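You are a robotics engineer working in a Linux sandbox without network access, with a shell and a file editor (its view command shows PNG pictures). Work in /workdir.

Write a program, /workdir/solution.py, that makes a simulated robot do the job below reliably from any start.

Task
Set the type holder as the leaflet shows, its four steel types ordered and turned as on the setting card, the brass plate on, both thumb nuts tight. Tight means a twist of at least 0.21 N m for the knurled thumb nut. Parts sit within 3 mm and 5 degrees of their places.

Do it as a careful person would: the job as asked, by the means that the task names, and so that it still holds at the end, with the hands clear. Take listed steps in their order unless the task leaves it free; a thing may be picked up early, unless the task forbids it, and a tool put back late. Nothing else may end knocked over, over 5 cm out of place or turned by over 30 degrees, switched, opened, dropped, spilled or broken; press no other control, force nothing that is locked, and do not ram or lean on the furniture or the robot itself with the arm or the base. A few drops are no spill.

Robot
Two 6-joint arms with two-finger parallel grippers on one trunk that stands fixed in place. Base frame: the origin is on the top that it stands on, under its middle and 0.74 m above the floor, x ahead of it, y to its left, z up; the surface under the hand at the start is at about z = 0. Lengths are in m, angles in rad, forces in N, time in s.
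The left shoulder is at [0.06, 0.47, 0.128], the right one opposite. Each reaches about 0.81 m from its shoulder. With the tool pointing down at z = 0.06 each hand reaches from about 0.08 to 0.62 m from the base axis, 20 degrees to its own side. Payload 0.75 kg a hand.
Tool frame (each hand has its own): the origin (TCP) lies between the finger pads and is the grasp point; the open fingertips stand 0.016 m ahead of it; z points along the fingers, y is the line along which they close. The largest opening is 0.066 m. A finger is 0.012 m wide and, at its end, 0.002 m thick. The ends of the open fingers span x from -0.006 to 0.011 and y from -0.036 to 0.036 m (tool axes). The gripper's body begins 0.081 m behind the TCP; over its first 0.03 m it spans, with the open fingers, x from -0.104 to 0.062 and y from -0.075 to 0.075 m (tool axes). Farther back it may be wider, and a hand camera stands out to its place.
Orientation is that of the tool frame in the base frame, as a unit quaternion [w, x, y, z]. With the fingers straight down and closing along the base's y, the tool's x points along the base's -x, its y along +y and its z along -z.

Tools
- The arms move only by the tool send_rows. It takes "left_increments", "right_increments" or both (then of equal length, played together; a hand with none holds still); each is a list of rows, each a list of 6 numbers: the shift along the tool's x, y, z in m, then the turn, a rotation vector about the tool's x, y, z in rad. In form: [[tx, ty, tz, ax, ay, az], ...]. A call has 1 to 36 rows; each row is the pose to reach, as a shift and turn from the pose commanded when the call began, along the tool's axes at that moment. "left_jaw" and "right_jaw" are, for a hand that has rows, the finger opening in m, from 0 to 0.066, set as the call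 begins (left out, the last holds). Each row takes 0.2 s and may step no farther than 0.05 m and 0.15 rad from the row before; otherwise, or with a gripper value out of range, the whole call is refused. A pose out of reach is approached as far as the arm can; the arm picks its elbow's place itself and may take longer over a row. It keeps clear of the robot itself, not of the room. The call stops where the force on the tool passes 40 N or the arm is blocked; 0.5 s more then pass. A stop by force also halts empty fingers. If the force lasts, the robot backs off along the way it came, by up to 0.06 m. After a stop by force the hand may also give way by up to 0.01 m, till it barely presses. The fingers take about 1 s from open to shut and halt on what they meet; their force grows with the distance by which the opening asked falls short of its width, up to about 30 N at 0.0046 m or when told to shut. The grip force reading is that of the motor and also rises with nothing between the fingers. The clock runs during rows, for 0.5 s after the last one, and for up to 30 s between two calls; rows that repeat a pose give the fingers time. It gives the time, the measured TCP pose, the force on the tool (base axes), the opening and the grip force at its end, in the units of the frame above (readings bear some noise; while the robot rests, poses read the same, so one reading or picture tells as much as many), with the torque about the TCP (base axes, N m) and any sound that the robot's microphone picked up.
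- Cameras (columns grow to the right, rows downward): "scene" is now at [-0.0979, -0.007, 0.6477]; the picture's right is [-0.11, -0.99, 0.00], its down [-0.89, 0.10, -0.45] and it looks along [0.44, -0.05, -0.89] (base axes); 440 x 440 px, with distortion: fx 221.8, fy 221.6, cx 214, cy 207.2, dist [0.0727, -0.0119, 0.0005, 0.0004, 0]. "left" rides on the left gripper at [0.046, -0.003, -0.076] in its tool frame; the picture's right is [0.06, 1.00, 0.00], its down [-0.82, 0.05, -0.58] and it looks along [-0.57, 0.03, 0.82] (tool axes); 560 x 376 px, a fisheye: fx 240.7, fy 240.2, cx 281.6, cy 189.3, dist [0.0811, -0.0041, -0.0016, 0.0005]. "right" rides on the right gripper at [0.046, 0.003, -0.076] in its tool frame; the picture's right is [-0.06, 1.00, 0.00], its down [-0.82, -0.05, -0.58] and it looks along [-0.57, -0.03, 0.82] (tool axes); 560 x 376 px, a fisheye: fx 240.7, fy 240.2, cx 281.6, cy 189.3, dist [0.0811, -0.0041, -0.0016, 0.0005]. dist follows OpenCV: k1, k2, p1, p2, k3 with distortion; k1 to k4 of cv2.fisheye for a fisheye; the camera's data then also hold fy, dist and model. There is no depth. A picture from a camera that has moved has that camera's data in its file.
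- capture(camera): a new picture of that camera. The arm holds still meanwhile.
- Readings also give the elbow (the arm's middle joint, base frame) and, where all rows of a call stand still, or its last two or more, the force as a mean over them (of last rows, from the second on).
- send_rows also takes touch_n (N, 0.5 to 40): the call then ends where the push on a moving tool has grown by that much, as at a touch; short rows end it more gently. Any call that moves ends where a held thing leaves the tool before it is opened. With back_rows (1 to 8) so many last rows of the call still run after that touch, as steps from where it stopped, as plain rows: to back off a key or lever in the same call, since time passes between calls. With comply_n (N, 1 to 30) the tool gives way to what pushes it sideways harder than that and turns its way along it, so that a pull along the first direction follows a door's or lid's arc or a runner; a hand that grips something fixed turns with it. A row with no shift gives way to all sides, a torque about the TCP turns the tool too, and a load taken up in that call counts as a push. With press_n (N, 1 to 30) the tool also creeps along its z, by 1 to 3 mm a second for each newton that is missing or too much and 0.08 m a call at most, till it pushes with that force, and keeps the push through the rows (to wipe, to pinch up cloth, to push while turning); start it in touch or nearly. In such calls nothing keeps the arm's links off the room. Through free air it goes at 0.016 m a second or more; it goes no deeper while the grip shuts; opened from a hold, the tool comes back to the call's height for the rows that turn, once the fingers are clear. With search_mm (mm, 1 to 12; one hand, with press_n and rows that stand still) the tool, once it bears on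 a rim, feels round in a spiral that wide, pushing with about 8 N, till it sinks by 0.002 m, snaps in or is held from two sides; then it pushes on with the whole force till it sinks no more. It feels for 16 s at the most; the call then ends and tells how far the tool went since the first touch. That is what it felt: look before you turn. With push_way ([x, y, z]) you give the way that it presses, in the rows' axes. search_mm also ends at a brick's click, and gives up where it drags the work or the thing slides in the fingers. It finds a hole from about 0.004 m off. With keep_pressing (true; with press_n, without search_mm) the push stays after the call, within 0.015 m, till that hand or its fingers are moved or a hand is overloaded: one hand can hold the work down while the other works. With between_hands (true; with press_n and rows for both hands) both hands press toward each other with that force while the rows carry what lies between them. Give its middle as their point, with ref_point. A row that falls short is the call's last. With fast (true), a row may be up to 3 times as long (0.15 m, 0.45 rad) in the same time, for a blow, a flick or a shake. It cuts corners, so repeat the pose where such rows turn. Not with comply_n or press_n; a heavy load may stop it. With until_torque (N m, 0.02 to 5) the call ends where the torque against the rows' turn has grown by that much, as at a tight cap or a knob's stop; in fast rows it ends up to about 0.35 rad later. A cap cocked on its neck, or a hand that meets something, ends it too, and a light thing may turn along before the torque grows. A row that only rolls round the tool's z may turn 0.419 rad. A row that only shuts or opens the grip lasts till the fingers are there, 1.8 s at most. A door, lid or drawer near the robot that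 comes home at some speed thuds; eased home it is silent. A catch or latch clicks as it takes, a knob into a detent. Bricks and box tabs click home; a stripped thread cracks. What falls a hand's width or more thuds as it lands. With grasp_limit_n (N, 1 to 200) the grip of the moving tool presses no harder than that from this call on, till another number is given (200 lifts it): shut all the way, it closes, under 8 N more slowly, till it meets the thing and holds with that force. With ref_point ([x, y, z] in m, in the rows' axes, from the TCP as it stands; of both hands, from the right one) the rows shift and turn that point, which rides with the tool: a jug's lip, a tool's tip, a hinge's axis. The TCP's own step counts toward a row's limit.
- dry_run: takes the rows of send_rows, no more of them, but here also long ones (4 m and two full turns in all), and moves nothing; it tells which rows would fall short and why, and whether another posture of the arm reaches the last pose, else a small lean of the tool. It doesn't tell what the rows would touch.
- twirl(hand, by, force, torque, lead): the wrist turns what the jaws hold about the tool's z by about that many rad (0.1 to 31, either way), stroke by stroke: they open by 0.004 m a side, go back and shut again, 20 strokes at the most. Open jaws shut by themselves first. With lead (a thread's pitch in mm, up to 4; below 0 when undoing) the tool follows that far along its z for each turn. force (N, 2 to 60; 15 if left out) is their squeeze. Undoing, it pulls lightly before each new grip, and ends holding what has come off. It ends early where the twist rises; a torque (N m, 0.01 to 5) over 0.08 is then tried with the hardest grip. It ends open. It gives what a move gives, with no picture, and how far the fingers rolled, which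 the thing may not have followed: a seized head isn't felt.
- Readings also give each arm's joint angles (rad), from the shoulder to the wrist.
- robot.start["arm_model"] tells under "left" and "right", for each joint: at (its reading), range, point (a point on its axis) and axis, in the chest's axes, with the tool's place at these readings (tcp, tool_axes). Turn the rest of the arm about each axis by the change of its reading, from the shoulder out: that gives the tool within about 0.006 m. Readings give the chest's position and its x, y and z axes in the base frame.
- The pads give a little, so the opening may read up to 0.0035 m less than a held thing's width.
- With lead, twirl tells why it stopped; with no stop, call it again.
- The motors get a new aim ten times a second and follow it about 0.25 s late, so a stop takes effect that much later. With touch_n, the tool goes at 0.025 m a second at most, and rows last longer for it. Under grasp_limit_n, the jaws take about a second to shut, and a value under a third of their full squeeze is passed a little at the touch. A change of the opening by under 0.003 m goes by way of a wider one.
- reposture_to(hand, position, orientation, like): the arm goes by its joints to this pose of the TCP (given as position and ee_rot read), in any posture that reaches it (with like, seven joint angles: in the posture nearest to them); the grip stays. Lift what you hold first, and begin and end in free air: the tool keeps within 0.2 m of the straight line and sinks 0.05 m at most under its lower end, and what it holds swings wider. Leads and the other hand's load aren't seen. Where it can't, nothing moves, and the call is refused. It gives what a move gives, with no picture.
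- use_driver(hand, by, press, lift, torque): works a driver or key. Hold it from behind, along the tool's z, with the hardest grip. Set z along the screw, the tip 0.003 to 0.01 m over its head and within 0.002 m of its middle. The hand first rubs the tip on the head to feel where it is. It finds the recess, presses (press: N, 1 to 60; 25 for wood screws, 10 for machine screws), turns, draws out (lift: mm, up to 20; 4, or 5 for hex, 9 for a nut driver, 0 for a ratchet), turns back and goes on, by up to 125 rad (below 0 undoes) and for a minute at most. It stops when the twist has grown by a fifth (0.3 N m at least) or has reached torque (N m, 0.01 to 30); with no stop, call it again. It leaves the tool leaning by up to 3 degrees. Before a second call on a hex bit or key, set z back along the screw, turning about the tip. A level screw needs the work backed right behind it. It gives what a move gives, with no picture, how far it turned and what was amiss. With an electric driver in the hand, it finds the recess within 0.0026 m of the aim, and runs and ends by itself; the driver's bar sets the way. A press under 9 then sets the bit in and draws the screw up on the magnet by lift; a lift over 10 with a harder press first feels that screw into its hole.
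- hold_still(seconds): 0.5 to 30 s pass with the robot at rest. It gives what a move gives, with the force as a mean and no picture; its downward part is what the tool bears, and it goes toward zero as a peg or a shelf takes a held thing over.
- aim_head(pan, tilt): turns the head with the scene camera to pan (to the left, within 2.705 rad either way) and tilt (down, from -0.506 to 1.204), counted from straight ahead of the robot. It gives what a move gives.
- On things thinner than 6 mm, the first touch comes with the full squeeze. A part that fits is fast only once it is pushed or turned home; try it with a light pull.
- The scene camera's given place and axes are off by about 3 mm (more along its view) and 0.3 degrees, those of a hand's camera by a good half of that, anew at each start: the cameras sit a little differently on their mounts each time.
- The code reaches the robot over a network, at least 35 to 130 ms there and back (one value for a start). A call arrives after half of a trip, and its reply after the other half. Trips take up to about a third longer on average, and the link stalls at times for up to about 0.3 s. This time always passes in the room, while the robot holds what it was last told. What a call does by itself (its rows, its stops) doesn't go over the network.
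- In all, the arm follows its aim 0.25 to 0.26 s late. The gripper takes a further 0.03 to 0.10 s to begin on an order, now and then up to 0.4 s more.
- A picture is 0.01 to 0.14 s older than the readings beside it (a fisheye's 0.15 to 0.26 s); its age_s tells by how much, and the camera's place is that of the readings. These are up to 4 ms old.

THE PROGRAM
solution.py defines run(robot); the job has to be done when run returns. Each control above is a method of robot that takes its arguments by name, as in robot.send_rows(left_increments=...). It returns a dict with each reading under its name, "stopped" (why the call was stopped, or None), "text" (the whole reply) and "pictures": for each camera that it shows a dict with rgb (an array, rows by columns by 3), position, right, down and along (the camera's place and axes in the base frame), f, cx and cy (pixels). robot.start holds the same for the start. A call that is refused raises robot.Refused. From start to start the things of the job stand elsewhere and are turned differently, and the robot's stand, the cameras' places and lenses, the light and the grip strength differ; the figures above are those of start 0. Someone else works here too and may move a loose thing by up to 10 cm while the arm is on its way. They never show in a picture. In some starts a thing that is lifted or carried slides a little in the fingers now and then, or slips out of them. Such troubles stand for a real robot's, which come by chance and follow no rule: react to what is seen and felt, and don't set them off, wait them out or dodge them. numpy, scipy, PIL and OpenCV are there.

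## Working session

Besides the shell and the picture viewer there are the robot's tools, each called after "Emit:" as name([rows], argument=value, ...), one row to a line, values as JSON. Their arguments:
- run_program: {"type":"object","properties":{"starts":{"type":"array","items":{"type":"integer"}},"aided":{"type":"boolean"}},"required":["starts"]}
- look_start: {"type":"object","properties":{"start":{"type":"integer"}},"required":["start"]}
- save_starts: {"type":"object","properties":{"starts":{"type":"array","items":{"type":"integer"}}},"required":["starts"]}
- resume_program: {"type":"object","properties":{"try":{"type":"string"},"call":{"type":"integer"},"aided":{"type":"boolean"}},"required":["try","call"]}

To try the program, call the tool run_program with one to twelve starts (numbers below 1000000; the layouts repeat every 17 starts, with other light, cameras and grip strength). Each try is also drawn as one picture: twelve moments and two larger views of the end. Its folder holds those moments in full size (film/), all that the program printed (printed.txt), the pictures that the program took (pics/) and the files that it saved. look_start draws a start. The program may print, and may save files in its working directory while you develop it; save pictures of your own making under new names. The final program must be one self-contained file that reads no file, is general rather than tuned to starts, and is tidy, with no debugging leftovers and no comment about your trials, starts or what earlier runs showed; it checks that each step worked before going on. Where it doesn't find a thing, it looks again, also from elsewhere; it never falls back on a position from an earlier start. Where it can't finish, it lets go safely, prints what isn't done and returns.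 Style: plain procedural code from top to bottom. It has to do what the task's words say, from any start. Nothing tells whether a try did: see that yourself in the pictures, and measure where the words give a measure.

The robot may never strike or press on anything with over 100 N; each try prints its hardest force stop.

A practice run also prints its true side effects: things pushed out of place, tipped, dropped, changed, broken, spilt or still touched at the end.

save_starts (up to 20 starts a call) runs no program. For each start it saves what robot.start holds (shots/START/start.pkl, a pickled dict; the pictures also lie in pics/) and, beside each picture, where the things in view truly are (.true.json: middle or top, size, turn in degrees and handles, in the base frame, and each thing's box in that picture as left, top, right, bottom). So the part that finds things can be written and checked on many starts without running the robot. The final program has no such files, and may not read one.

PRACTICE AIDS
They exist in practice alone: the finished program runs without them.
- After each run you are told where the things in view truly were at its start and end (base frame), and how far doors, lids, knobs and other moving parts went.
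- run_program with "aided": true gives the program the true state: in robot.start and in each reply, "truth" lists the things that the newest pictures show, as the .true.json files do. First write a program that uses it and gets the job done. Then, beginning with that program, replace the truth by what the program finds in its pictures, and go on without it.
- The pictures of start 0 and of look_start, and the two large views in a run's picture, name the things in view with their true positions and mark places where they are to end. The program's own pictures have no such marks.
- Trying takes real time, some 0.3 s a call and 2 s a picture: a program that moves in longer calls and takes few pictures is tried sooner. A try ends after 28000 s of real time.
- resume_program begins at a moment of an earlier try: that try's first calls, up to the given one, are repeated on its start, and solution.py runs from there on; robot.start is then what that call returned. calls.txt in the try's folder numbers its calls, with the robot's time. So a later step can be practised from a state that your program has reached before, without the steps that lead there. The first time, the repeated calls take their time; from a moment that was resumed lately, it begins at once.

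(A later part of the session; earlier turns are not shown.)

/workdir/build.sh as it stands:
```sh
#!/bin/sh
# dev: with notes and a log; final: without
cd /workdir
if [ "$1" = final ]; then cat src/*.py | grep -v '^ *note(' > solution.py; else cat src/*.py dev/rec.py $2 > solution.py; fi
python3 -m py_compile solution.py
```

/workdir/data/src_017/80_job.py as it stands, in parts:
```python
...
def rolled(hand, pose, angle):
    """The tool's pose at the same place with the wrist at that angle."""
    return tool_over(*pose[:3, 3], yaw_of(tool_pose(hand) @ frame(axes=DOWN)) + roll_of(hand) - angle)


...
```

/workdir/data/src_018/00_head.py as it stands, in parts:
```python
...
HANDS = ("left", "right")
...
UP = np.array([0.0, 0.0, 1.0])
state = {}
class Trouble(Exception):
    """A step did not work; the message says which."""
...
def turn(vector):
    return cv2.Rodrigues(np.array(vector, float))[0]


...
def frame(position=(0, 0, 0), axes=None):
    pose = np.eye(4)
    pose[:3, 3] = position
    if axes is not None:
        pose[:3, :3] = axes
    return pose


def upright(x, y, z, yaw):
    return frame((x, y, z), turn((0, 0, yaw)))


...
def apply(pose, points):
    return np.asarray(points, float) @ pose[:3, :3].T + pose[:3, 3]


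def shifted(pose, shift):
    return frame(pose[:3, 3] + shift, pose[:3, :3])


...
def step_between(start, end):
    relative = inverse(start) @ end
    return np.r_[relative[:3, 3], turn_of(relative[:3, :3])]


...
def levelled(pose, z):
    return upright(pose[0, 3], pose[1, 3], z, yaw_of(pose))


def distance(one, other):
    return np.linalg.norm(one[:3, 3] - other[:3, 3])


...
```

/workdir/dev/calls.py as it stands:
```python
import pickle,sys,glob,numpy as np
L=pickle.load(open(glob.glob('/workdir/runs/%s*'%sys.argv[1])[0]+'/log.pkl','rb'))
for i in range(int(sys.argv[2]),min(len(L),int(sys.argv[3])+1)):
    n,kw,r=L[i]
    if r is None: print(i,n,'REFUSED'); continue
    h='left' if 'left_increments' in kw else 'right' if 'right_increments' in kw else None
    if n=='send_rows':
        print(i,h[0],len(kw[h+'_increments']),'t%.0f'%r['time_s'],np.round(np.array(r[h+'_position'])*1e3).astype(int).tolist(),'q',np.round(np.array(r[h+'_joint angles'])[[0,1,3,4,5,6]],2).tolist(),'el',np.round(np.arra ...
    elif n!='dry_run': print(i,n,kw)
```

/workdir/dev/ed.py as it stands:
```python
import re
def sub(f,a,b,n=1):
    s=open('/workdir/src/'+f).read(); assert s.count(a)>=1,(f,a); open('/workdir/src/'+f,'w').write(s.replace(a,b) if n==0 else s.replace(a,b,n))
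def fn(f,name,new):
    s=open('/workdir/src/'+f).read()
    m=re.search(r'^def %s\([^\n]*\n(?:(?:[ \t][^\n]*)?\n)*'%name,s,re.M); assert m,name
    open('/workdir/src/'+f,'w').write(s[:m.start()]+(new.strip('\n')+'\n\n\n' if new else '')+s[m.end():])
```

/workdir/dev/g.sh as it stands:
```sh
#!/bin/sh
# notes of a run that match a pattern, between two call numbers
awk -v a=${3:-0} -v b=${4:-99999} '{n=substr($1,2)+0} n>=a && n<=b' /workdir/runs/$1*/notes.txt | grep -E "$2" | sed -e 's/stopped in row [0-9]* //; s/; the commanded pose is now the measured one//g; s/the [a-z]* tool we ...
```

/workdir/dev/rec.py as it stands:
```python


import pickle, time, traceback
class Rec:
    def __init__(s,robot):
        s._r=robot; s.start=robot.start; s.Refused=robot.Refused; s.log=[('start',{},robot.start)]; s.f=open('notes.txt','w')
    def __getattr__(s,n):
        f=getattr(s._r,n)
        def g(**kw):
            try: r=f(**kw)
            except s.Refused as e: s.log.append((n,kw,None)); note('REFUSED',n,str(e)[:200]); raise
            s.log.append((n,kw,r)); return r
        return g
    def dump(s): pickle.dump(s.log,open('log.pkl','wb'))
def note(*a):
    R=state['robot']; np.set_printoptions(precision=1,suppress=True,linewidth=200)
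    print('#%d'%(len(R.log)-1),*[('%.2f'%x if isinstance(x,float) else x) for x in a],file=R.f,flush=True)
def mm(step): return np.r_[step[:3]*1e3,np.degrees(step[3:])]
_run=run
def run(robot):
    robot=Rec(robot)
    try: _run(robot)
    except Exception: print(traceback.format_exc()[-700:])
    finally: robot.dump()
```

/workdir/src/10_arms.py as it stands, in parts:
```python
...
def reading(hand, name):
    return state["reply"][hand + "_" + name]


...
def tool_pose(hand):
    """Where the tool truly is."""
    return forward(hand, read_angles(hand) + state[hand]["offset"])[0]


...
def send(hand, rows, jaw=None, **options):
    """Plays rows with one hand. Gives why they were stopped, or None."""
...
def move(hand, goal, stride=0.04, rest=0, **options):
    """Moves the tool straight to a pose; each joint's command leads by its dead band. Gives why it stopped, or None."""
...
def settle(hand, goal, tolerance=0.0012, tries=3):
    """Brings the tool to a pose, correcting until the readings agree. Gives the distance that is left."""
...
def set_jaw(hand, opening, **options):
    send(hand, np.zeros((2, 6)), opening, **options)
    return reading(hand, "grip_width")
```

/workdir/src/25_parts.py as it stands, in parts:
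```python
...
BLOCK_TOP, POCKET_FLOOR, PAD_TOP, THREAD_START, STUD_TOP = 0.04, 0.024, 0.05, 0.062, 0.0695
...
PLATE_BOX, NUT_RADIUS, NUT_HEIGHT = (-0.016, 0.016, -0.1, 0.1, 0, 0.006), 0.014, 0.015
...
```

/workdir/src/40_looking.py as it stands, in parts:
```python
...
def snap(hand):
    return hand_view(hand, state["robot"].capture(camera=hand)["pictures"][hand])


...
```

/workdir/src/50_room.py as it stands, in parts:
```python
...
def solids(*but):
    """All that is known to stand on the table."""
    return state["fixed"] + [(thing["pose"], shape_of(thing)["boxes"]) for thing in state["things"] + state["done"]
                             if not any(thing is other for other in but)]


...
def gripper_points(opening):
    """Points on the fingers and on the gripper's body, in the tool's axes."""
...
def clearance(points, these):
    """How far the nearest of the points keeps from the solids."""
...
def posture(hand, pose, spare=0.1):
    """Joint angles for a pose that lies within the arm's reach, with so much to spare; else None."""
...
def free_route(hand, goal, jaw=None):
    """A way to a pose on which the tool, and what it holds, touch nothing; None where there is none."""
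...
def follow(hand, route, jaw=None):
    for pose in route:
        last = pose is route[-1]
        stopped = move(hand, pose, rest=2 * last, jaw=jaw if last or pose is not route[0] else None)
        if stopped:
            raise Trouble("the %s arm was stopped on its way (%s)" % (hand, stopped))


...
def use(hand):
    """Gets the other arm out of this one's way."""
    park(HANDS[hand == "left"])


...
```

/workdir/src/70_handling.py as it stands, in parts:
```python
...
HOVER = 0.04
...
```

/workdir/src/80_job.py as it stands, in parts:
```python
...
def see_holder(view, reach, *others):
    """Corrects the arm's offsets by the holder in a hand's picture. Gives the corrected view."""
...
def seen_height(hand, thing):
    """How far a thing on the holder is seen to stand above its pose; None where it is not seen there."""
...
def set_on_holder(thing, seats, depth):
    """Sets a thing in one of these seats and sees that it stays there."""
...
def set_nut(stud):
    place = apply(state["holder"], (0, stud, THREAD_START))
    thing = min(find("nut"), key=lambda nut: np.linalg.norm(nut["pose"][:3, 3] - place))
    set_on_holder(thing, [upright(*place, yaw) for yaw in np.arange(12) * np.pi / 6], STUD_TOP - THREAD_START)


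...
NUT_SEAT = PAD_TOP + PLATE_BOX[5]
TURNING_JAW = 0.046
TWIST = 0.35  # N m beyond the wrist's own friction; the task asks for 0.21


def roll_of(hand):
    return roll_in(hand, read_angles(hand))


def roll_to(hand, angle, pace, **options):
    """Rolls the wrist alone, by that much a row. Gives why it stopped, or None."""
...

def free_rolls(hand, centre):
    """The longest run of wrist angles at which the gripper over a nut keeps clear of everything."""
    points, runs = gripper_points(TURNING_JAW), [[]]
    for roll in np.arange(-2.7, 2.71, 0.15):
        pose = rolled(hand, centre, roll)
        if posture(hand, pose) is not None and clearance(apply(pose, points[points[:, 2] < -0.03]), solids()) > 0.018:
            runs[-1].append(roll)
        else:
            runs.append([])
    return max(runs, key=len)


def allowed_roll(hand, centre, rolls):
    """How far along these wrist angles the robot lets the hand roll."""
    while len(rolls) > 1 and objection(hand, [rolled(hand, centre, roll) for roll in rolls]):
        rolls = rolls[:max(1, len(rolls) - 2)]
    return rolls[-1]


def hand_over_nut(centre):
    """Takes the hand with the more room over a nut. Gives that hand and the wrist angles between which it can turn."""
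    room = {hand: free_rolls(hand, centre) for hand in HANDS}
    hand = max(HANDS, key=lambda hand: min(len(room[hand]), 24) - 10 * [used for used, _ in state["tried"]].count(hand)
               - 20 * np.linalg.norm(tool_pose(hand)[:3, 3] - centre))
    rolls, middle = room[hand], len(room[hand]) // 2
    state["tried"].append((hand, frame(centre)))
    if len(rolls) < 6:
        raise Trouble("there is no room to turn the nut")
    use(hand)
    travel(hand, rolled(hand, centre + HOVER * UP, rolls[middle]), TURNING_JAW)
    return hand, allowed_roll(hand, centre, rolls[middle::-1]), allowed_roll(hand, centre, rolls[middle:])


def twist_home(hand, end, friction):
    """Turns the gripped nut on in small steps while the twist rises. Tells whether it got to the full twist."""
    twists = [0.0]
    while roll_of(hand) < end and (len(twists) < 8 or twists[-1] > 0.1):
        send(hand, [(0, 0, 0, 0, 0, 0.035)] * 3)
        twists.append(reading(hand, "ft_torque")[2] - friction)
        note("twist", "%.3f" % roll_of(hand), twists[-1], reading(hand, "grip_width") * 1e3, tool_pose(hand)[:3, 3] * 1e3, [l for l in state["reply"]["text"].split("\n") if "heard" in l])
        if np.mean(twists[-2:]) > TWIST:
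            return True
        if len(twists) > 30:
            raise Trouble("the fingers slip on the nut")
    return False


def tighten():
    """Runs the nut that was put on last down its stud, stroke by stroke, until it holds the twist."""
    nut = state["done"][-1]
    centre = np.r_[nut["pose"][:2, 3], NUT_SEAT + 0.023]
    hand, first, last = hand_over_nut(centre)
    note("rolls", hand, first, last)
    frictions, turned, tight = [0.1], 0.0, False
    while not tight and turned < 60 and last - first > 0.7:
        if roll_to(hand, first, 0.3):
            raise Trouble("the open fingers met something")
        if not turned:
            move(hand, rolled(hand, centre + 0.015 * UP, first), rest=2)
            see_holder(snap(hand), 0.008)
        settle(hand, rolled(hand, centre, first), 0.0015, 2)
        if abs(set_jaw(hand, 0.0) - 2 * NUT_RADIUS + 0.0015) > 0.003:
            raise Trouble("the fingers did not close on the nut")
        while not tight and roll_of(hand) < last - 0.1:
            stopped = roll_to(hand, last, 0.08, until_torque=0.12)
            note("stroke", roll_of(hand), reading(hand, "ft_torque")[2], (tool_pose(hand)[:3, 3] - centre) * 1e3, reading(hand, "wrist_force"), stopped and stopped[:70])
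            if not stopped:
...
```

View /workdir/v/a.png

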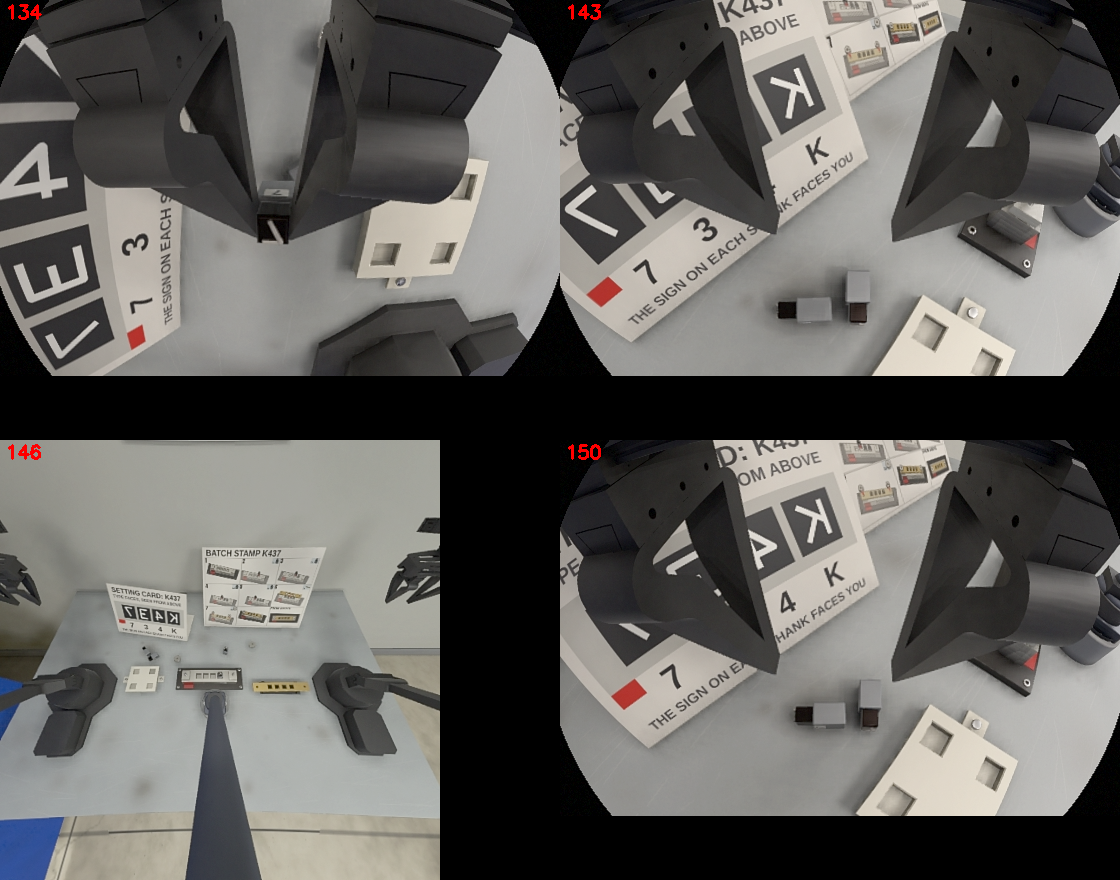

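```bash
cd /workdir; dev/g.sh 019_start59 'take|put down|TROUBLE|examine|search|press 2' 143 720 200; python3 dev/calls.py 019_start59 278 296
```

```text
#143 examine [210.4 241.2 0. ] fallen 0.41 7 0.70
#143 search ('4', 'fallen') 0
#150 examine [199.2 274. -0. ] fallen 0.72 4 0.65
#154 examine [185.5 247.3 0. ] fallen 0.77 7 0.73
#165 take fallen left relay 0.58 lean 0.00 [212.7 275.1 -0. ] [270. 30. 0.] 18.00
#184 press 2 {} None [] [0.8, -0.3, 9.7]
#184 put down [0.1 1.4 0.4 0.4 0.1 -0.3]
#201 take fallen left direct 0.26 lean 0.92 [269.9 28.6 0. ] [210. 339. 20.] 18.00
#221 press 2 {} None [] [0.1, -0.3, 1.2]
#221 put down [3.6 -0.5 -0.1 -0.1 -0.2 0.2]
#228 examine [210.5 330.2 0. ] 7 0.57 7 0.92
#237 take fallen left relay 0.41 lean 0.00 [187. 240.3 0. ] [270. -30. 0.] 18.00
#256 press 2 {} None [] [0.2, 0.3, 5.6]
#256 put down [-0.2 -0.3 0.4 -0.1 0.2 -0.1]
#272 take fallen right direct 0.19 lean 0.65 [270.4 -29.9 0. ] [203.6 66.4 20. ] 18.00
#293 press 2 {} None [] [-0.4, 0.0, 3.5]
#293 put down [8.5 -0. -1.4 -0.1 -0.4 -0.2]
#303 examine [208.9 61. 0. ] 4 0.69 4 0.86
#316 take 4 left direct 0.42 lean 0.00 [198.1 54.4 0. ] [95.3 6.2 24. ] 18.00
#339 press 6 {'search_mm': 4} (left hand): SANK ['went: [-0.0006, 0.001, -0.0145]'] [0.1, -0.7, 1.3]
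#357 take 3 right direct 0.50 lean 0.00 [208.9 -47. -0. ] [95.1 32.2 24. ] 18.00
#373 TROUBLE the right arm was stopped on its way ((right hand): the held thing left the tool)
#374 search ('3', 'fallen') 0
#381 examine [216.8 -33. -0. ] fallen 0.63 7 0.74
#394 take fallen left relay 0.21 lean 0.00 [219.4 -31.4 -0. ] [210. 60. 0.] 18.00
#415 press 2 {} None [] [0.6, -0.5, 8.5]
#415 put down [2.4 -0.2 2. -0. -0.3 0.1]
#431 take fallen right direct 0.14 lean 0.92 [211.6 58.2 0. ] [203.6 -306.4 20. ] 18.00
#445 TROUBLE the fingers do not get around the fallen
#461 take fallen left direct 0.14 lean 0.65 [210.6 64. 0. ] [203.6 -66.4 20. ] 18.00
#481 press 2 {} None [] [-0.5, 1.4, 3.3]
#481 put down [5.1 -0.2 -1.8 0. -0.6 0.2]
#490 examine [208.4 -61.3 0. ] 3 0.64 3 0.96
#503 take 3 left relay 0.47 lean 0.00 [211.5 -65.4 0. ] [240. 0. 0.] 18.00
#523 press 2 {} None [] [-0.2, -1.5, 7.7]
#523 put down [0.2 -1.2 -0.2 -0. -0.2 -0.1]
#539 take 3 right direct 0.42 lean 0.00 [239.3 -1. 0. ] [95.1 32.2 24. ] 18.00
#564 press 6 {'search_mm': 4} (right hand): SANK ['went: [0.0003, -0.0014, -0.0142]'] [0.0, -0.6, 0.7]
#582 take 7 left direct 0.49 lean 0.00 [206.6 326.3 0. ] [95. 58.2 24. ] 18.00
#605 press 6 {'search_mm': 4} (left hand): SANK ['went: [-0.0001, 0.0003, -0.0118]'] [0.3, -0.9, 4.2]
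#623 take plate right direct 0.38 lean 0.00 [61.8 -242.9 14. ] [95.2 19.2 50. ] 32.00
#633 TROUBLE the plate has slipped out of the fingers
#635 search ('plate',) 0
#650 take plate right direct 0.69 lean 0.00 [60.4 -246.6 14. ] [95.2 19.2 50. ] 32.00
#677 press 6 {'search_mm': 4} (right hand): SANK ['went: [0.0002, 0.0002, -0.01]'] [0.1, 1.8, 2.1]
#692 take nut right direct 0.03 lean 0.00 [239.5 -160. 0. ] [95.7 -66.8 62. ] 28.00
278 r 3 t387 [268, -12, 16] q [1.37, 0.86, 1.08, -0.6, 1.56, -0.92] el  F [0, 2, 5] w32.3  
279 r 2 t388 [268, -12, 16] q [1.37, 0.86, 1.08, -0.6, 1.56, -0.92] el  F [-2, -6, 8] w32.3  
280 r 2 t389 [268, -12, 16] q [1.37, 0.86, 1.07, -0.6, 1.56, -0.92] el  F [-1, -7, 8] w32.1  
281 capture {'camera': 'right'}
282 r 2 t391 [268, -12, 16] q [1.37, 0.86, 1.08, -0.6, 1.55, -0.94] el  F [-1, 4, 4] w32.6  
283 r 2 t392 [268, -12, 16] q [1.37, 0.86, 1.08, -0.6, 1.55, -0.93] el  F [-4, -5, 12] w33.4  
284 r 2 t393 [266, -13, 16] q [1.38, 0.85, 1.09, -0.6, 1.55, -0.92] el  F [-6, -9, 12] w17.0  
285 r 8 t395 [269, -10, 49] q [1.37, 0.81, 1.06, -0.6, 1.6, -0.97] el  F [0, 3, -4] w17.0  
286 capture {'camera': 'right'}
288 r 4 t397 [270, -10, 136] q [1.37, 0.74, 0.88, -0.62, 1.8, -1.1] el  F [0, -1, -4] w17.0  
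289 r 15 t401 [207, 60, 126] q [1.06, 0.55, 1.29, 0.79, 1.18, -1.61] el  F [5, 8, 0] w16.9  
290 r 5 t402 [203, 62, 57] q [1.06, 0.64, 1.4, 0.87, 1.05, -1.78] el  F [1, 1, 2] w16.9  
291 capture {'camera': 'right'}
292 r 5 t404 [202, 60, 21] q [1.06, 0.7, 1.41, 0.9, 1.02, -1.84] el  F [0, 2, 1] w16.9  
293 r 8 t406 [202, 60, 21] q [1.06, 0.7, 1.41, 0.91, 1.02, -1.85] el  F [0, 0, 4] w16.9  
294 r 2 t408 [202, 59, 19] q [1.06, 0.7, 1.41, 0.91, 1.02, -1.85] el  F [-2, 0, 1] w31.0  
295 r 8 t410 [202, 58, 49] q [1.06, 0.65, 1.39, 0.86, 1.08, -1.77] el  F [-1, 0, -3] w31.0  
```

```bash
cd /workdir; cat > /tmp/tw.py <<'E'
import sys,glob,re
for d in sorted(glob.glob('/workdir/runs/%s*'%sys.argv[1])):
    try: N=open(d+'/notes.txt').read().split('\n')
    except: continue
    out=[];cur=''
    for l in N:
        w=l.split()
        if len(w)<2: continue
        if w[1]=='rolls': cur='\n  %s %s:'%(w[0],w[2][0]); out.append(cur)
        elif w[1]=='stroke': out.append(' |' if 'torque' not in l else ' T%s'%w[2])
        elif w[1]=='twist': out.append(' %d'%round(float(w[3])*100))
        elif w[1]=='tightened': out.append(' => %s %s'%(w[2],w[3]))
        elif w[1]=='seated' and w[2]=='nut' and out and '=>' in out[-1]: out.append(' h=%s'%re.findall(r'-?[\d.]+',l.split('[')[1])[2])
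        elif w[1]=='TROUBLE' and out: out.append(' !!'+' '.join(w[2:8]))
    print(d[-11:],''.join(out))
E
python3 /tmp/tw.py 019
```

```text
019_start34 
  #352 r: | | | | | | | T-2.44 24 26 23 20 12 12 30 34 39 => True 38.27 h=-0.7
  #499 r: | | | | | | | T-1.69 11 13 22 14 24 21 16 2 T-1.12 18 37 38 => True 39.43 h=-1.1
019_start37 
  #300 l: | | | | | | T2.57 19 15 21 30 30 31 26 34 T-2.48 16 26 30 25 23 27 25 21 2 T-1.87 35 50 => True 38.72 h=-0.2
  #465 l: | | | | | | T2.69 10 18 13 21 T-2.43 14 18 20 24 22 20 -1 T-2.14 7 10 14 16 -16 21 24 30 33 36 40 => True 38.77 h=1.3
019_start45 
  #306 r: | | | | | | | T-2.13 18 22 26 28 29 32 36 35 => True 38.55 h=-1.9
  #460 l: | | | | | | | T-2.32 10 19 19 23 23 29 31 29 39 29 37 41 => True 38.53 h=2.7 !!the nut is not tight on
  #541 l: T-2.62 -2 26 30 28 37 37 => True 0.26 h=-2.1
019_start48 
  #347 r: | | | | | | | T-2.49 15 23 24 27 27 35 29 28 28 26 20 5 T-1.81 24 42 44 => True 38.73 h=-0.1
  #495 l: | | | | | | | T-2.09 13 12 11 18 18 24 32 23 27 29 32 29 31 32 24 27 17 6 T-1.19 28 43 => True 39.31 h=2.5 !!the nut is not tight on
  #584 l: T-2.65 25 24 19 22 13 12 10 T-2.18 25 28 26 25 20 13 25 10 T-1.68 9 59 7 18 7 19 8 T-1.35 -4 8 4 9 20 20 22 3 | !!turning the nut was stopped (stopped
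  #633 l: T-2.65 29 30 31 31 25 30 3 T-2.36 16 18 21 20 5 40 48 => True 0.54 h=0.9
019_start49 
  #344 r: | | | | | | | T-2.26 10 9 21 17 18 20 22 25 31 28 33 33 42 => True 38.61 h=-1.9 !!the nut is not where it
  #542 l: | | | | | | | T-2.08 10 14 18 24 12 25 26 33 30 32 37 40 => True 38.73 h=2.
019_start50 
  #324 r: | | | | | | | T-1.80 8 10 9 18 21 20 18 21 17 25 27 28 27 24 8 T-0.96 33 37 44 => True 39.59 h=-0.7
  #464 l: | | | | | | | T-1.72 7 14 13 19 19 18 20 21 24 24 27 37 39 => True 39.15 h=1.2
019_start56 
  #317 r: | | | | | | | T-2.41 18 20 29 22 28 37 35 => True 38.25 h=-1.2
  #459 r: | | | | | | | | | T-0.35 19 17 19 18 23 18 24 27 28 30 31 40 => True 37.78 h=0.2
019_start57 
019_start58 
  #332 r: | | | | | | | T-1.66 12 11 12 10 11 11 6 T-1.16 9 10 8 8 10 4 28 29 32 34 36 38 => True 39.70 h=0.9 !!the right arm has no free
  #463 l: | | | | | | | T-1.98 8 17 14 18 19 28 26 28 24 25 25 17 17 2 T-1.19 18 4 5 10 5 12 -2 T-0.92 -1 5 11 10 7 15 30 -1 T-0.43 -1 -4 -4 -4 -4 -4 -1 | T-2.61 15 12 11 8 9 5 4 | !!turning the nut was stopped (stopped
  #587 l: T-2.23 19 22 26 22 19 18 19 14 1 T-1.65 15 13 16 12 12 6 7 T-1.03 31 4 -2 1 5 5 12 20 -1 | !!turning the nut was stopped (stopped
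  #629 l: T-2.62 17 16 12 15 11 12 7 T-2.13 28 23 26 20 20 15 -1 T-1.64 28 8 -15 -14 -7 3 -1 | !!turning the nut was stopped (stopped !!the right arm has no free !!the right arm has no free
  #669 l: T-2.62 17 17 15 13 8 12 9 T-2.08 22 18 22 21 17 -3 6 T-1.56 5 5 6 11 8 26 32 5 T-1.08 -8 -2 -7 -2 2 4 3 | !!turning the nut was stopped (stopped
  #716 l: T-2.63 17 18 21 20 15 10 13 8 T-0.04 31 5 6 11 16 15 11 12 31 41 => True 2.96 h=2.1
019_start59 
  #733 r: | | | | | | | | | | | T0.20 12 18 19 21 23 23 30 33 34 27 23 11 32 35 41 => True 37.52 h=2.2
  #890 l: | | | | | | | T-2.31 18 20 15 26 29 26 29 33 32 36 40 => True 38.51 h=3.3 !!the nut is not tight on
  #970 l: T-2.57 15 29 34 40 => True 0.23 h=1.3
019_start63 
  #374 r: | | | | | | | T-2.54 12 10 11 13 15 27 19 26 23 27 31 27 24 24 21 20 13 17 7 T-1.59 24 28 26 8 1 0 11 13 17 24 24 -3 | !!turning the nut was stopped (stopped
  #479 l: T-2.44 16 27 23 18 23 -3 1 | !!turning the nut was stopped (stopped
  #502 l: T-2.47 12 15 28 27 25 21 30 24 -2 T-2.12 7 9 12 21 7 35 38 => True 0.78 h=2.2
  #578 l: | | | | | | | T-1.93 7 11 15 11 8 3 -3 T-1.51 16 17 29 25 26 31 25 28 30 27 22 25 10 T-0.77 22 40 9 7 9 4 13 13 23 44 51 => True 40.02 h=3.1 !!the nut is not tight on
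  #678 l: T-2.66 22 21 25 20 15 14 5 T-2.22 31 25 29 23 20 20 16 14 10 T-1.68 28 32 26 27 28 21 17 15 14 14 10 T-1.15 27 27 32 29 33 32 26 9 T-0.74 20 1 11 -10 -7 -9 -17 | T-2.68 35 35 28 23 13 21 11 11 9 T-2.18 29 32 26 29 19 20 20 20 11 11 4 T-1.62 26 28 32 31 28 21 4 T-1.21 18 -10 -16 -2 0 -2 1 | T-2.67 24 28 27 34 33 27 17 23 22 22 10 T-2.15 44 14 10 13 6 16 13 34 53 => True 11.63 h=2.7 !!the nut is not tight on
  #815 l: T-2.66 19 35 32 24 23 19 19 15 17 9 T-2.11 31 31 29 27 24 20 18 10 T-1.52 31 29 24 26 0 1 10 | !!turning the nut was stopped (stopped
  #857 l: T-2.66 15 34 35 41 => True 0.14 h=-1.4
019_start64 
  #315 l: | T-2.37 7 10 14 23 16 21 20 21 20 20 21 20 28 27 27 29 27 32 26 26 32 34 29 28 36 35 => True 6.60 h=4.4 !!the nut is not tight on
  #367 r: | | | | | | T2.27 17 20 28 22 23 33 25 36 35 => True 37.60 h=-1.7
  #516 l: | | | | | | | T-2.56 15 22 26 26 24 26 29 26 28 28 8 T-1.89 -4 39 51 => True 38.57 h=-3.
```

```bash
cd /workdir; dev/g.sh 019_start48 'twist|stroke' 545 612 200 | head -50;  dev/g.sh 019_start58 'twist|stroke|rolls|holder' 580 604 200; dev/g.sh 019_start58 'stroke|rolls|holder' 460 510 200; dev/g.sh 019_start64 'twist|stroke|rolls|holder' 315 365 200
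```

```text
#548 stroke 2.69 0.10 [-1.4 -0. -3.7] [-2.2, -1.6, 2.9] None
#554 stroke -2.09 -0.19 [-0.3 0. -2.3] [-0.1, 1.1, -2.3] (left hand): the torque grew by the amount asked; the
#555 twist -2.080 0.13 26.50 [248.4 106.5 76.7] []
#556 twist -2.046 0.12 26.50 [248.5 106.5 76.7] []
#557 twist -2.013 0.11 26.50 [248.5 106.5 76.7] []
#558 twist -1.977 0.18 26.50 [248.5 106.5 76.7] []
#559 twist -1.943 0.18 26.50 [248.4 106.4 76.7] []
#560 twist -1.907 0.24 26.50 [248.4 106.3 76.7] []
#561 twist -1.871 0.32 26.30 [248.4 106.2 76.7] []
#562 twist -1.836 0.23 26.30 [248.3 106.1 76.6] []
#563 twist -1.807 0.27 26.30 [248.3 106. 76.8] []
#564 twist -1.774 0.29 26.30 [248.2 106. 76.8] []
#565 twist -1.737 0.32 26.40 [248.1 105.8 76.7] []
#566 twist -1.701 0.29 26.40 [248. 105.7 76.7] []
#567 twist -1.663 0.31 26.50 [247.8 105.6 76.6] []
#568 twist -1.635 0.32 26.70 [247.5 105.5 76.7] []
#569 twist -1.596 0.24 26.80 [246.8 105.4 76.6] []
#570 twist -1.555 0.27 26.90 [246.3 105.1 76.6] []
#571 twist -1.521 0.17 26.90 [246. 105.2 76.6] []
#572 twist -1.484 0.06 26.60 [245.3 105. 76.7] []
#573 stroke -1.19 -0.26 [-7.2 -1.5 -2.4] [-0.3, 0.4, -2.1] (left hand): the torque grew by the amount asked; the
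#574 twist -1.182 0.28 25.60 [241.6 105.1 76.6] []
#575 twist -1.149 0.43 25.60 [241.6 105.3 76.6] []
#591 stroke -2.65 -0.19 [0.4 -0.2 -1.1] [2.1, -2.3, 1.4] (left hand): the torque grew by the amount asked; the
#592 twist -2.640 0.25 26.90 [249.1 106.3 77.8] []
#593 twist -2.600 0.24 27.00 [249.1 106.1 77.9] []
#594 twist -2.565 0.19 26.60 [249.2 105.9 77.9] []
#595 twist -2.527 0.22 26.60 [249.2 106.2 77.9] []
#596 twist -2.492 0.13 26.60 [249.2 106.1 77.9] []
#597 twist -2.456 0.12 27.00 [249.2 106.3 77.9] []
#598 twist -2.423 0.10 27.00 [249.2 106.2 77.9] []
#599 stroke -2.18 -0.20 [0. -1.6 -0.9] [0.1, 0.7, -2.5] (left hand): the torque grew by the amount asked; the
#600 twist -2.174 0.25 26.20 [248.6 104.9 78.1] []
#601 twist -2.138 0.28 26.30 [248.6 104.6 78.2] []
#602 twist -2.097 0.26 26.60 [248.4 104.4 78.1] []
#603 twist -2.069 0.25 26.80 [248.3 104.3 78.1] []
#604 twist -2.026 0.20 26.80 [247.9 103.9 78.1] []
#605 twist -1.985 0.13 26.50 [247.2 103.6 77.9] []
#606 twist -1.959 0.25 26.40 [246.9 103.4 77.9] []
#607 twist -1.924 0.10 26.10 [246.3 103.3 78. ] []
#608 stroke -1.68 -0.48 [-5.3 -4.3 -0.9] [-0.8, 0.3, -2.0] (left hand): the torque grew by the amount asked; the
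#609 twist -1.680 0.09 25.20 [243.4 102.2 78.1] []
#610 twist -1.652 0.59 25.20 [243.2 102.3 78.1] []
#611 twist -1.605 0.07 24.50 [242.6 102.6 78. ] []
#612 twist -1.578 0.18 24.20 [242.1 102.6 78. ] []
#587 rolls left -2.70 2.70
#590 holder [0. -0.1 -0. -0. 0.1 -0. ] 0.66
#593 stroke -2.23 -0.25 [-0.8 -0.3 -0.9] [-1.8, 2.5, -2.2] (left hand): the torque grew by the amount asked; the
#594 twist -2.231 0.19 26.40 [305. 51.7 78.1] []
#595 twist -2.187 0.22 26.40 [304.8 51.3 78.1] []
#596 twist -2.159 0.26 26.40 [304.6 50.8 78.3] []
#597 twist -2.120 0.22 26.50 [304.4 50.4 78.3] []
#598 twist -2.084 0.19 27.00 [304.2 50.3 78.4] []
#599 twist -2.051 0.18 27.10 [304. 50. 78.4] []
#600 twist -2.018 0.19 27.10 [303.8 49.6 78.2] []
#601 twist -1.977 0.14 27.00 [303.5 49.2 78.2] []
#602 twist -1.937 0.01 26.60 [302.8 48.9 78.4] []
#603 stroke -1.65 -0.26 [-6.4 -4.9 -0.5] [-1.3, 1.7, -2.5] (left hand): the torque grew by the amount asked; the
#604 twist -1.638 0.15 25.70 [299.6 47.3 78.5] []
#463 rolls left -2.70 2.70
#466 holder [0.7 -2.2 1.6 -0.6 0.4 0.2] 0.66
#470 stroke 2.70 0.08 [-1.4 -0.4 -3.2] [-0.9, 1.8, 1.0] None
#478 stroke 2.69 0.10 [-1.5 -0.5 -1.7] [-0.9, 0.8, 0.4] None
#486 stroke 2.69 0.09 [-0.2 -1.3 2.7] [-4.2, 7.7, 0.9] None
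#494 stroke 2.69 0.12 [-1.4 -0.5 -0.1] [-3.3, 5.4, 0.1] None
#501 stroke 2.70 0.06 [-1.8 -0.3 -1.6] [-2.8, 0.1, 1.1] None
#509 stroke 2.70 0.10 [0.1 -1.3 -0.2] [0.4, 0.2, 1.8] None
#315 rolls left -2.70 2.70
#318 holder [1.1 -0.4 1.7 0.1 -0.7 0.3] 0.76
#323 stroke 2.70 0.07 [0.3 -0.2 3.9] [-1.6, 3.7, -1.5] None
#330 stroke -2.37 -0.21 [-0.7 1.4 -4.3] [0.4, 1.3, -0.3] (left hand): the torque grew by the amount asked; the
#331 twist -2.369 0.07 24.90 [299.6 -5.7 74.6] []
#332 twist -2.334 0.10 24.90 [299.6 -5.7 74.6] []
#333 twist -2.291 0.14 24.90 [299.6 -5.7 74.6] []
#334 twist -2.261 0.23 24.90 [299.7 -5.7 74.6] []
#335 twist -2.227 0.16 24.70 [299.7 -5.8 74.6] []
#336 twist -2.187 0.21 24.70 [299.6 -5.8 74.6] []
#337 twist -2.156 0.20 24.70 [299.6 -5.8 74.6] []
#338 twist -2.116 0.21 24.70 [299.7 -5.7 74.6] []
#339 twist -2.089 0.20 24.70 [299.7 -5.7 74.6] []
#340 twist -2.051 0.20 24.70 [299.7 -5.7 74.6] []
#341 twist -2.016 0.21 24.70 [299.7 -5.8 74.6] []
#342 twist -1.980 0.20 24.70 [299.8 -5.8 74.6] []
#343 twist -1.947 0.28 24.70 [299.8 -5.8 74.6] []
#344 twist -1.908 0.27 24.70 [299.8 -5.8 74.6] []
#345 twist -1.877 0.27 24.70 [299.8 -5.8 74.6] []
#346 twist -1.842 0.29 24.70 [299.8 -5.9 74.7] []
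#347 twist -1.805 0.27 24.70 [299.8 -5.9 74.7] []
#348 twist -1.771 0.32 24.70 [299.9 -5.9 74.7] []
#349 twist -1.738 0.26 24.70 [299.8 -5.9 74.6] []
#350 twist -1.702 0.26 24.70 [299.9 -6. 74.6] []
#351 twist -1.666 0.32 24.70 [299.9 -6. 74.6] []
#352 twist -1.633 0.34 24.70 [299.9 -6. 74.6] []
#353 twist -1.599 0.29 24.70 [299.9 -6. 74.6] []
#354 twist -1.565 0.28 24.70 [299.9 -6.1 74.6] []
#355 twist -1.532 0.36 24.60 [299.9 -6.1 74.6] []
#356 twist -1.499 0.35 24.70 [299.9 -6.1 74.6] []
#359 holder [-1.2 -0.4 0.5 -0.4 0.9 -0.1] 0.64
```

```bash
cd /workdir; cp -r src data/src_019; cat > /tmp/e1.py <<'E'
exec(open('/workdir/dev/ed.py').read())
sub('80_job.py','''TWIST = 0.35  # N m beyond the wrist's own friction; the task asks for 0.21
''','''LEAST_TWIST, FULL_TWIST = 0.22, 0.32  # N m beyond the wrist's own friction; the task asks for 0.21
''')
fn('80_job.py','free_rolls','''
def free_rolls(hand, centre):
    """The longest run of wrist angles at which the gripper over a nut keeps clear of everything."""
    points, runs = gripper_points(TURNING_JAW), [[]]
    for roll in np.arange(-2.7, 2.71, 0.15):
        pose = rolled(hand, centre, roll)
        reached = posture(hand, pose) is not None and posture(hand, shifted(pose, HOVER * UP), 0.02) is not None
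        if reached and clearance(apply(pose, points[points[:, 2] < -0.03]), solids()) > 0.018:
            runs[-1].append(roll)
        else:
            runs.append([])
    return max(runs, key=len)
''')
fn('80_job.py','hand_over_nut','''
def hand_over_nut(centre):
    """Takes the hand with the more room over a nut. Gives that hand and the wrist angles between which it can turn."""
    room, used = {hand: free_rolls(hand, centre) for hand in HANDS}, [hand for hand, _ in state["tried"]]
    for hand in sorted(HANDS, key=lambda hand: 10 * used.count(hand) + 20 * distance(tool_pose(hand), frame(centre)) - min(len(room[hand]), 24)):
        rolls, middle = room[hand], len(room[hand]) // 2
        if len(rolls) < 6:
            continue
        use(hand)
        route = free_route(hand, rolled(hand, centre + HOVER * UP, rolls[middle]), TURNING_JAW)
        if route:
            state["tried"].append((hand, frame(centre)))
            follow(hand, route, TURNING_JAW)
            return hand, allowed_roll(hand, centre, rolls[middle::-1]), allowed_roll(hand, centre, rolls[middle:])
    raise Trouble("there is no room to turn the nut")
''')
fn('80_job.py','twist_home','''
def twist_home(hand, end, friction):
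    """Turns the gripped nut on in small steps, to the full twist or till the fingers slip. Gives the twist that it bore."""
    twists, start, borne = [0.0] * 3, tool_pose(hand), 0.0
    for step in range(20):
        send(hand, [(0, 0, 0, 0, 0, 0.035)] * 3)
        twists.append(reading(hand, "ft_torque")[2] - friction)
        note("twist", "%.3f" % roll_of(hand), twists[-1], reading(hand, "grip_width") * 1e3, tool_pose(hand)[:3, 3] * 1e3, [l for l in state["reply"]["text"].split("\\n") if "heard" in l])
        borne = max(borne, np.mean(twists[-4:]))
        eased = step > 4 and np.mean(twists[-2:]) < max(0.07, borne - 0.08)
        if borne > FULL_TWIST or eased or roll_of(hand) > end or distance(start, tool_pose(hand)) > 0.002:
            break
    return borne


def stroke(hand, last, frictions):
    """Turns the gripped nut toward a wrist angle. Gives how far it ran freely, and the twist at which it then stuck (else 0)."""
    start, first = tool_pose(hand), roll_of(hand)
    while roll_of(hand) < last - 0.1 and distance(start, tool_pose(hand)) < 0.005:
        stopped = roll_to(hand, last, 0.08, until_torque=0.12)
        note("stroke", roll_of(hand), reading(hand, "ft_torque")[2], (tool_pose(hand)[:3, 3] - start[:3, 3]) * 1e3, reading(hand, "wrist_force"), stopped and stopped[:70])
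        if not stopped:
            frictions.append(reading(hand, "ft_torque")[2])
            break
        if "torque" not in stopped:
            raise Trouble("turning the nut was stopped (%s)" % stopped)
        ran = roll_of(hand) - first
        twist = twist_home(hand, last + 0.1, max(0.08, np.median(frictions)))
        if twist > 0.13:
            return ran, twist
    return roll_of(hand) - first, 0.0
''')
fn('80_job.py','tighten','''
def is_tight(nut):
    """Whether the nut has stuck in two grips or more, and borne enough; the more grips agree, the less margin is needed."""
    twists = nut["twists"]
    return len(twists) > 1 and max(twists) > max(LEAST_TWIST, 0.3 - 0.02 * len(twists))


def tighten():
    """Runs the nut that was put on last down its stud, stroke by stroke, until it holds the twist."""
    nut = state["done"][-1]
    centre = np.r_[nut["pose"][:2, 3], NUT_SEAT + 0.023]
    hand, first, last = hand_over_nut(centre)
    note("rolls", hand, first, last)
    frictions, stuck = [0.1], 0
    for count in range(int(60 / (last - first)) + 3 if last - first > 0.7 else 0):
        if roll_to(hand, first, 0.3):
            raise Trouble("the open fingers met something")
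        if not count or stuck:
            move(hand, rolled(hand, centre + 0.015 * UP, first), rest=2)
            see_holder(snap(hand), 0.008)
        settle(hand, rolled(hand, centre, first), 0.0015, 2)
        if abs(set_jaw(hand, 0.0) - 2 * NUT_RADIUS + 0.0015) > 0.003:
            raise Trouble("the fingers did not close on the nut")
        ran, twist = stroke(hand, last, frictions)
        nut["turned"] += ran
        nut["twists"] = nut["twists"] * int(ran < 1.0) + [twist] * int(twist > 0)
        stuck += twist > 0
        set_jaw(hand, TURNING_JAW)
        move(hand, frame(centre + 0.007 * UP, tool_pose(hand)[:3, :3]), stride=0.01)
        if is_tight(nut) or stuck > 3:
            break
    move(hand, frame(centre + HOVER * UP, tool_pose(hand)[:3, :3]), stride=0.01, rest=2)
    note("tightened", is_tight(nut), nut["turned"], np.array(nut["twists"]) * 100)
    seated = dict(nut, pose=levelled(nut["pose"], NUT_SEAT))
    height = seen_height(hand, seated) if is_tight(nut) else None
    if height is None or height > (0.005 if nut["turned"] > 32 else 0.002):
        raise Trouble("the nut is not tight on the plate")
    nut.update(seated)
''')
sub('80_job.py','''    set_on_holder(thing, [upright(*place, yaw) for yaw in np.arange(12) * np.pi / 6], STUD_TOP - THREAD_START)
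''','''    thing.update(turned=0.0, twists=[])
    set_on_holder(thing, [upright(*place, yaw) for yaw in np.arange(12) * np.pi / 6], STUD_TOP - THREAD_START)
''')
E
python3 /tmp/e1.py; cat > dev/x_depth.py <<'E'

_tighten=tighten
def tighten():
    _tighten()
    nut=state["done"][-1]
    try:
        base=np.r_[nut["pose"][:2, 3], NUT_SEAT]
        hand, first, last = hand_over_nut(base+0.023*UP)
        for rep in range(2):
          for dz,dx in ((0.025,0),(0.023,0),(0.021,0),(0.019,0),(0.023,0.003),(0.021,0.003)):
            centre=base+dz*UP; at=first+rep*1.2
            roll_to(hand, at, 0.3)
            move(hand, rolled(hand, base + 0.038 * UP, at), rest=2)
            if dz==0.025: see_holder(snap(hand), 0.008)
            goal=rolled(hand, centre, at)@frame((-dx,0,0))
            settle(hand, goal, 0.001, 3)
            w=set_jaw(hand,0.0); p0=tool_pose(hand); tw=[]
            for k in range(14):
                send(hand, [(0, 0, 0, 0, 0, 0.035)] * 3, ref_point=[dx,0,0]); tw.append(int(100*reading(hand,"ft_torque")[2]-10))
                if distance(p0,tool_pose(hand))>0.003: break
            note("X",hand,dz*1e3,dx*1e3,mm(step_between(goal,p0))[:3],w*1e3,*tw,mm(step_between(p0,tool_pose(hand)))[:3])
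            set_jaw(hand, TURNING_JAW)
            move(hand, frame(base + 0.035 * UP, tool_pose(hand)[:3, :3]), stride=0.01)
        move(hand, frame(base + 0.063 * UP, tool_pose(hand)[:3, :3]), stride=0.01)
    except Trouble as t: note("XT",t)
E
./build.sh dev dev/x_depth.py
```

```text
(no output)
```

Emit:
run_program(starts=[58,63])

```text
start 58: the program ran to its end; ended at 1610 s after 1126 calls; force stops 0; side effects: none; picture: runs/020_start58/film.png
truly, at the start (base frame, m): steel type middle [0.409, 0.195, 0.021], turned 87.0 degrees; steel type middle [0.38, -0.013, 0.021], turned 76.0 degrees; steel type middle [0.292, 0.331, 0.021], turned 59.0 degrees; steel type middle [0.371, 0.102, 0.021], turned -16.0 degrees; brass retaining plate middle [0.26, -0.289, 0.017], turned -87.0 degrees; knurled thumb nut middle [0.223, -0.112, 0.008], turned 15.0 degrees; knurled thumb nut middle [0.424, -0.193, 0.008], turned 55.0 degrees; type holder leaflet middle [0.581, -0.29, 0.133], turned -84.0 degrees; setting card middle [0.569, 0.258, 0.089], turned -94.0 degrees
truly, at the end (base frame, m): steel type middle [0.298, -0.069, 0.045], turned -90.0 degrees; steel type middle [0.298, -0.043, 0.045], turned -90.0 degrees; steel type middle [0.298, -0.017, 0.045], turned -90.0 degrees; steel type middle [0.298, 0.009, 0.045], turned -90.0 degrees; brass retaining plate middle [0.298, -0.031, 0.053], turned -90.0 degrees; knurled thumb nut middle [0.298, -0.115, 0.064], turned 12.0 degrees; knurled thumb nut middle [0.298, 0.055, 0.064], turned 46.0 degrees; type holder leaflet middle [0.581, -0.29, 0.133], turned -84.0 degrees
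Done.

start 63: the program ran to its end; ended at 1621 s after 1149 calls; force stops 0; side effects: none; picture: runs/020_start63/film.png
truly, at the start (base frame, m): steel type middle [0.386, 0.083, 0.021], turned -16.0 degrees; steel type middle [0.273, 0.223, 0.009], turned 110.0 degrees; steel type middle [0.306, 0.217, 0.021], turned -178.0 degrees; steel type middle [0.357, 0.397, 0.021], turned 35.0 degrees; brass retaining plate middle [0.213, -0.19, 0.017], turned -90.0 degrees; knurled thumb nut middle [0.345, 0.149, 0.008], turned -118.0 degrees; knurled thumb nut middle [0.33, -0.035, 0.008], turned -155.0 degrees; type holder leaflet middle [0.546, -0.12, 0.133], turned -92.0 degrees; setting card middle [0.557, 0.318, 0.089], turned -79.0 degrees
truly, at the end (base frame, m): steel type middle [0.248, 0.031, 0.045], turned -90.0 degrees; steel type middle [0.248, 0.057, 0.045], turned -90.0 degrees; steel type middle [0.248, 0.083, 0.045], turned -90.0 degrees; steel type middle [0.248, 0.109, 0.045], turned -90.0 degrees; brass retaining plate middle [0.247, 0.07, 0.053], turned -90.0 degrees; knurled thumb nut middle [0.248, 0.155, 0.064], turned -158.0 degrees; knurled thumb nut middle [0.248, -0.015, 0.064], turned -167.0 degrees; setting card middle [0.557, 0.318, 0.089], turned -79.0 degrees
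Done.
```

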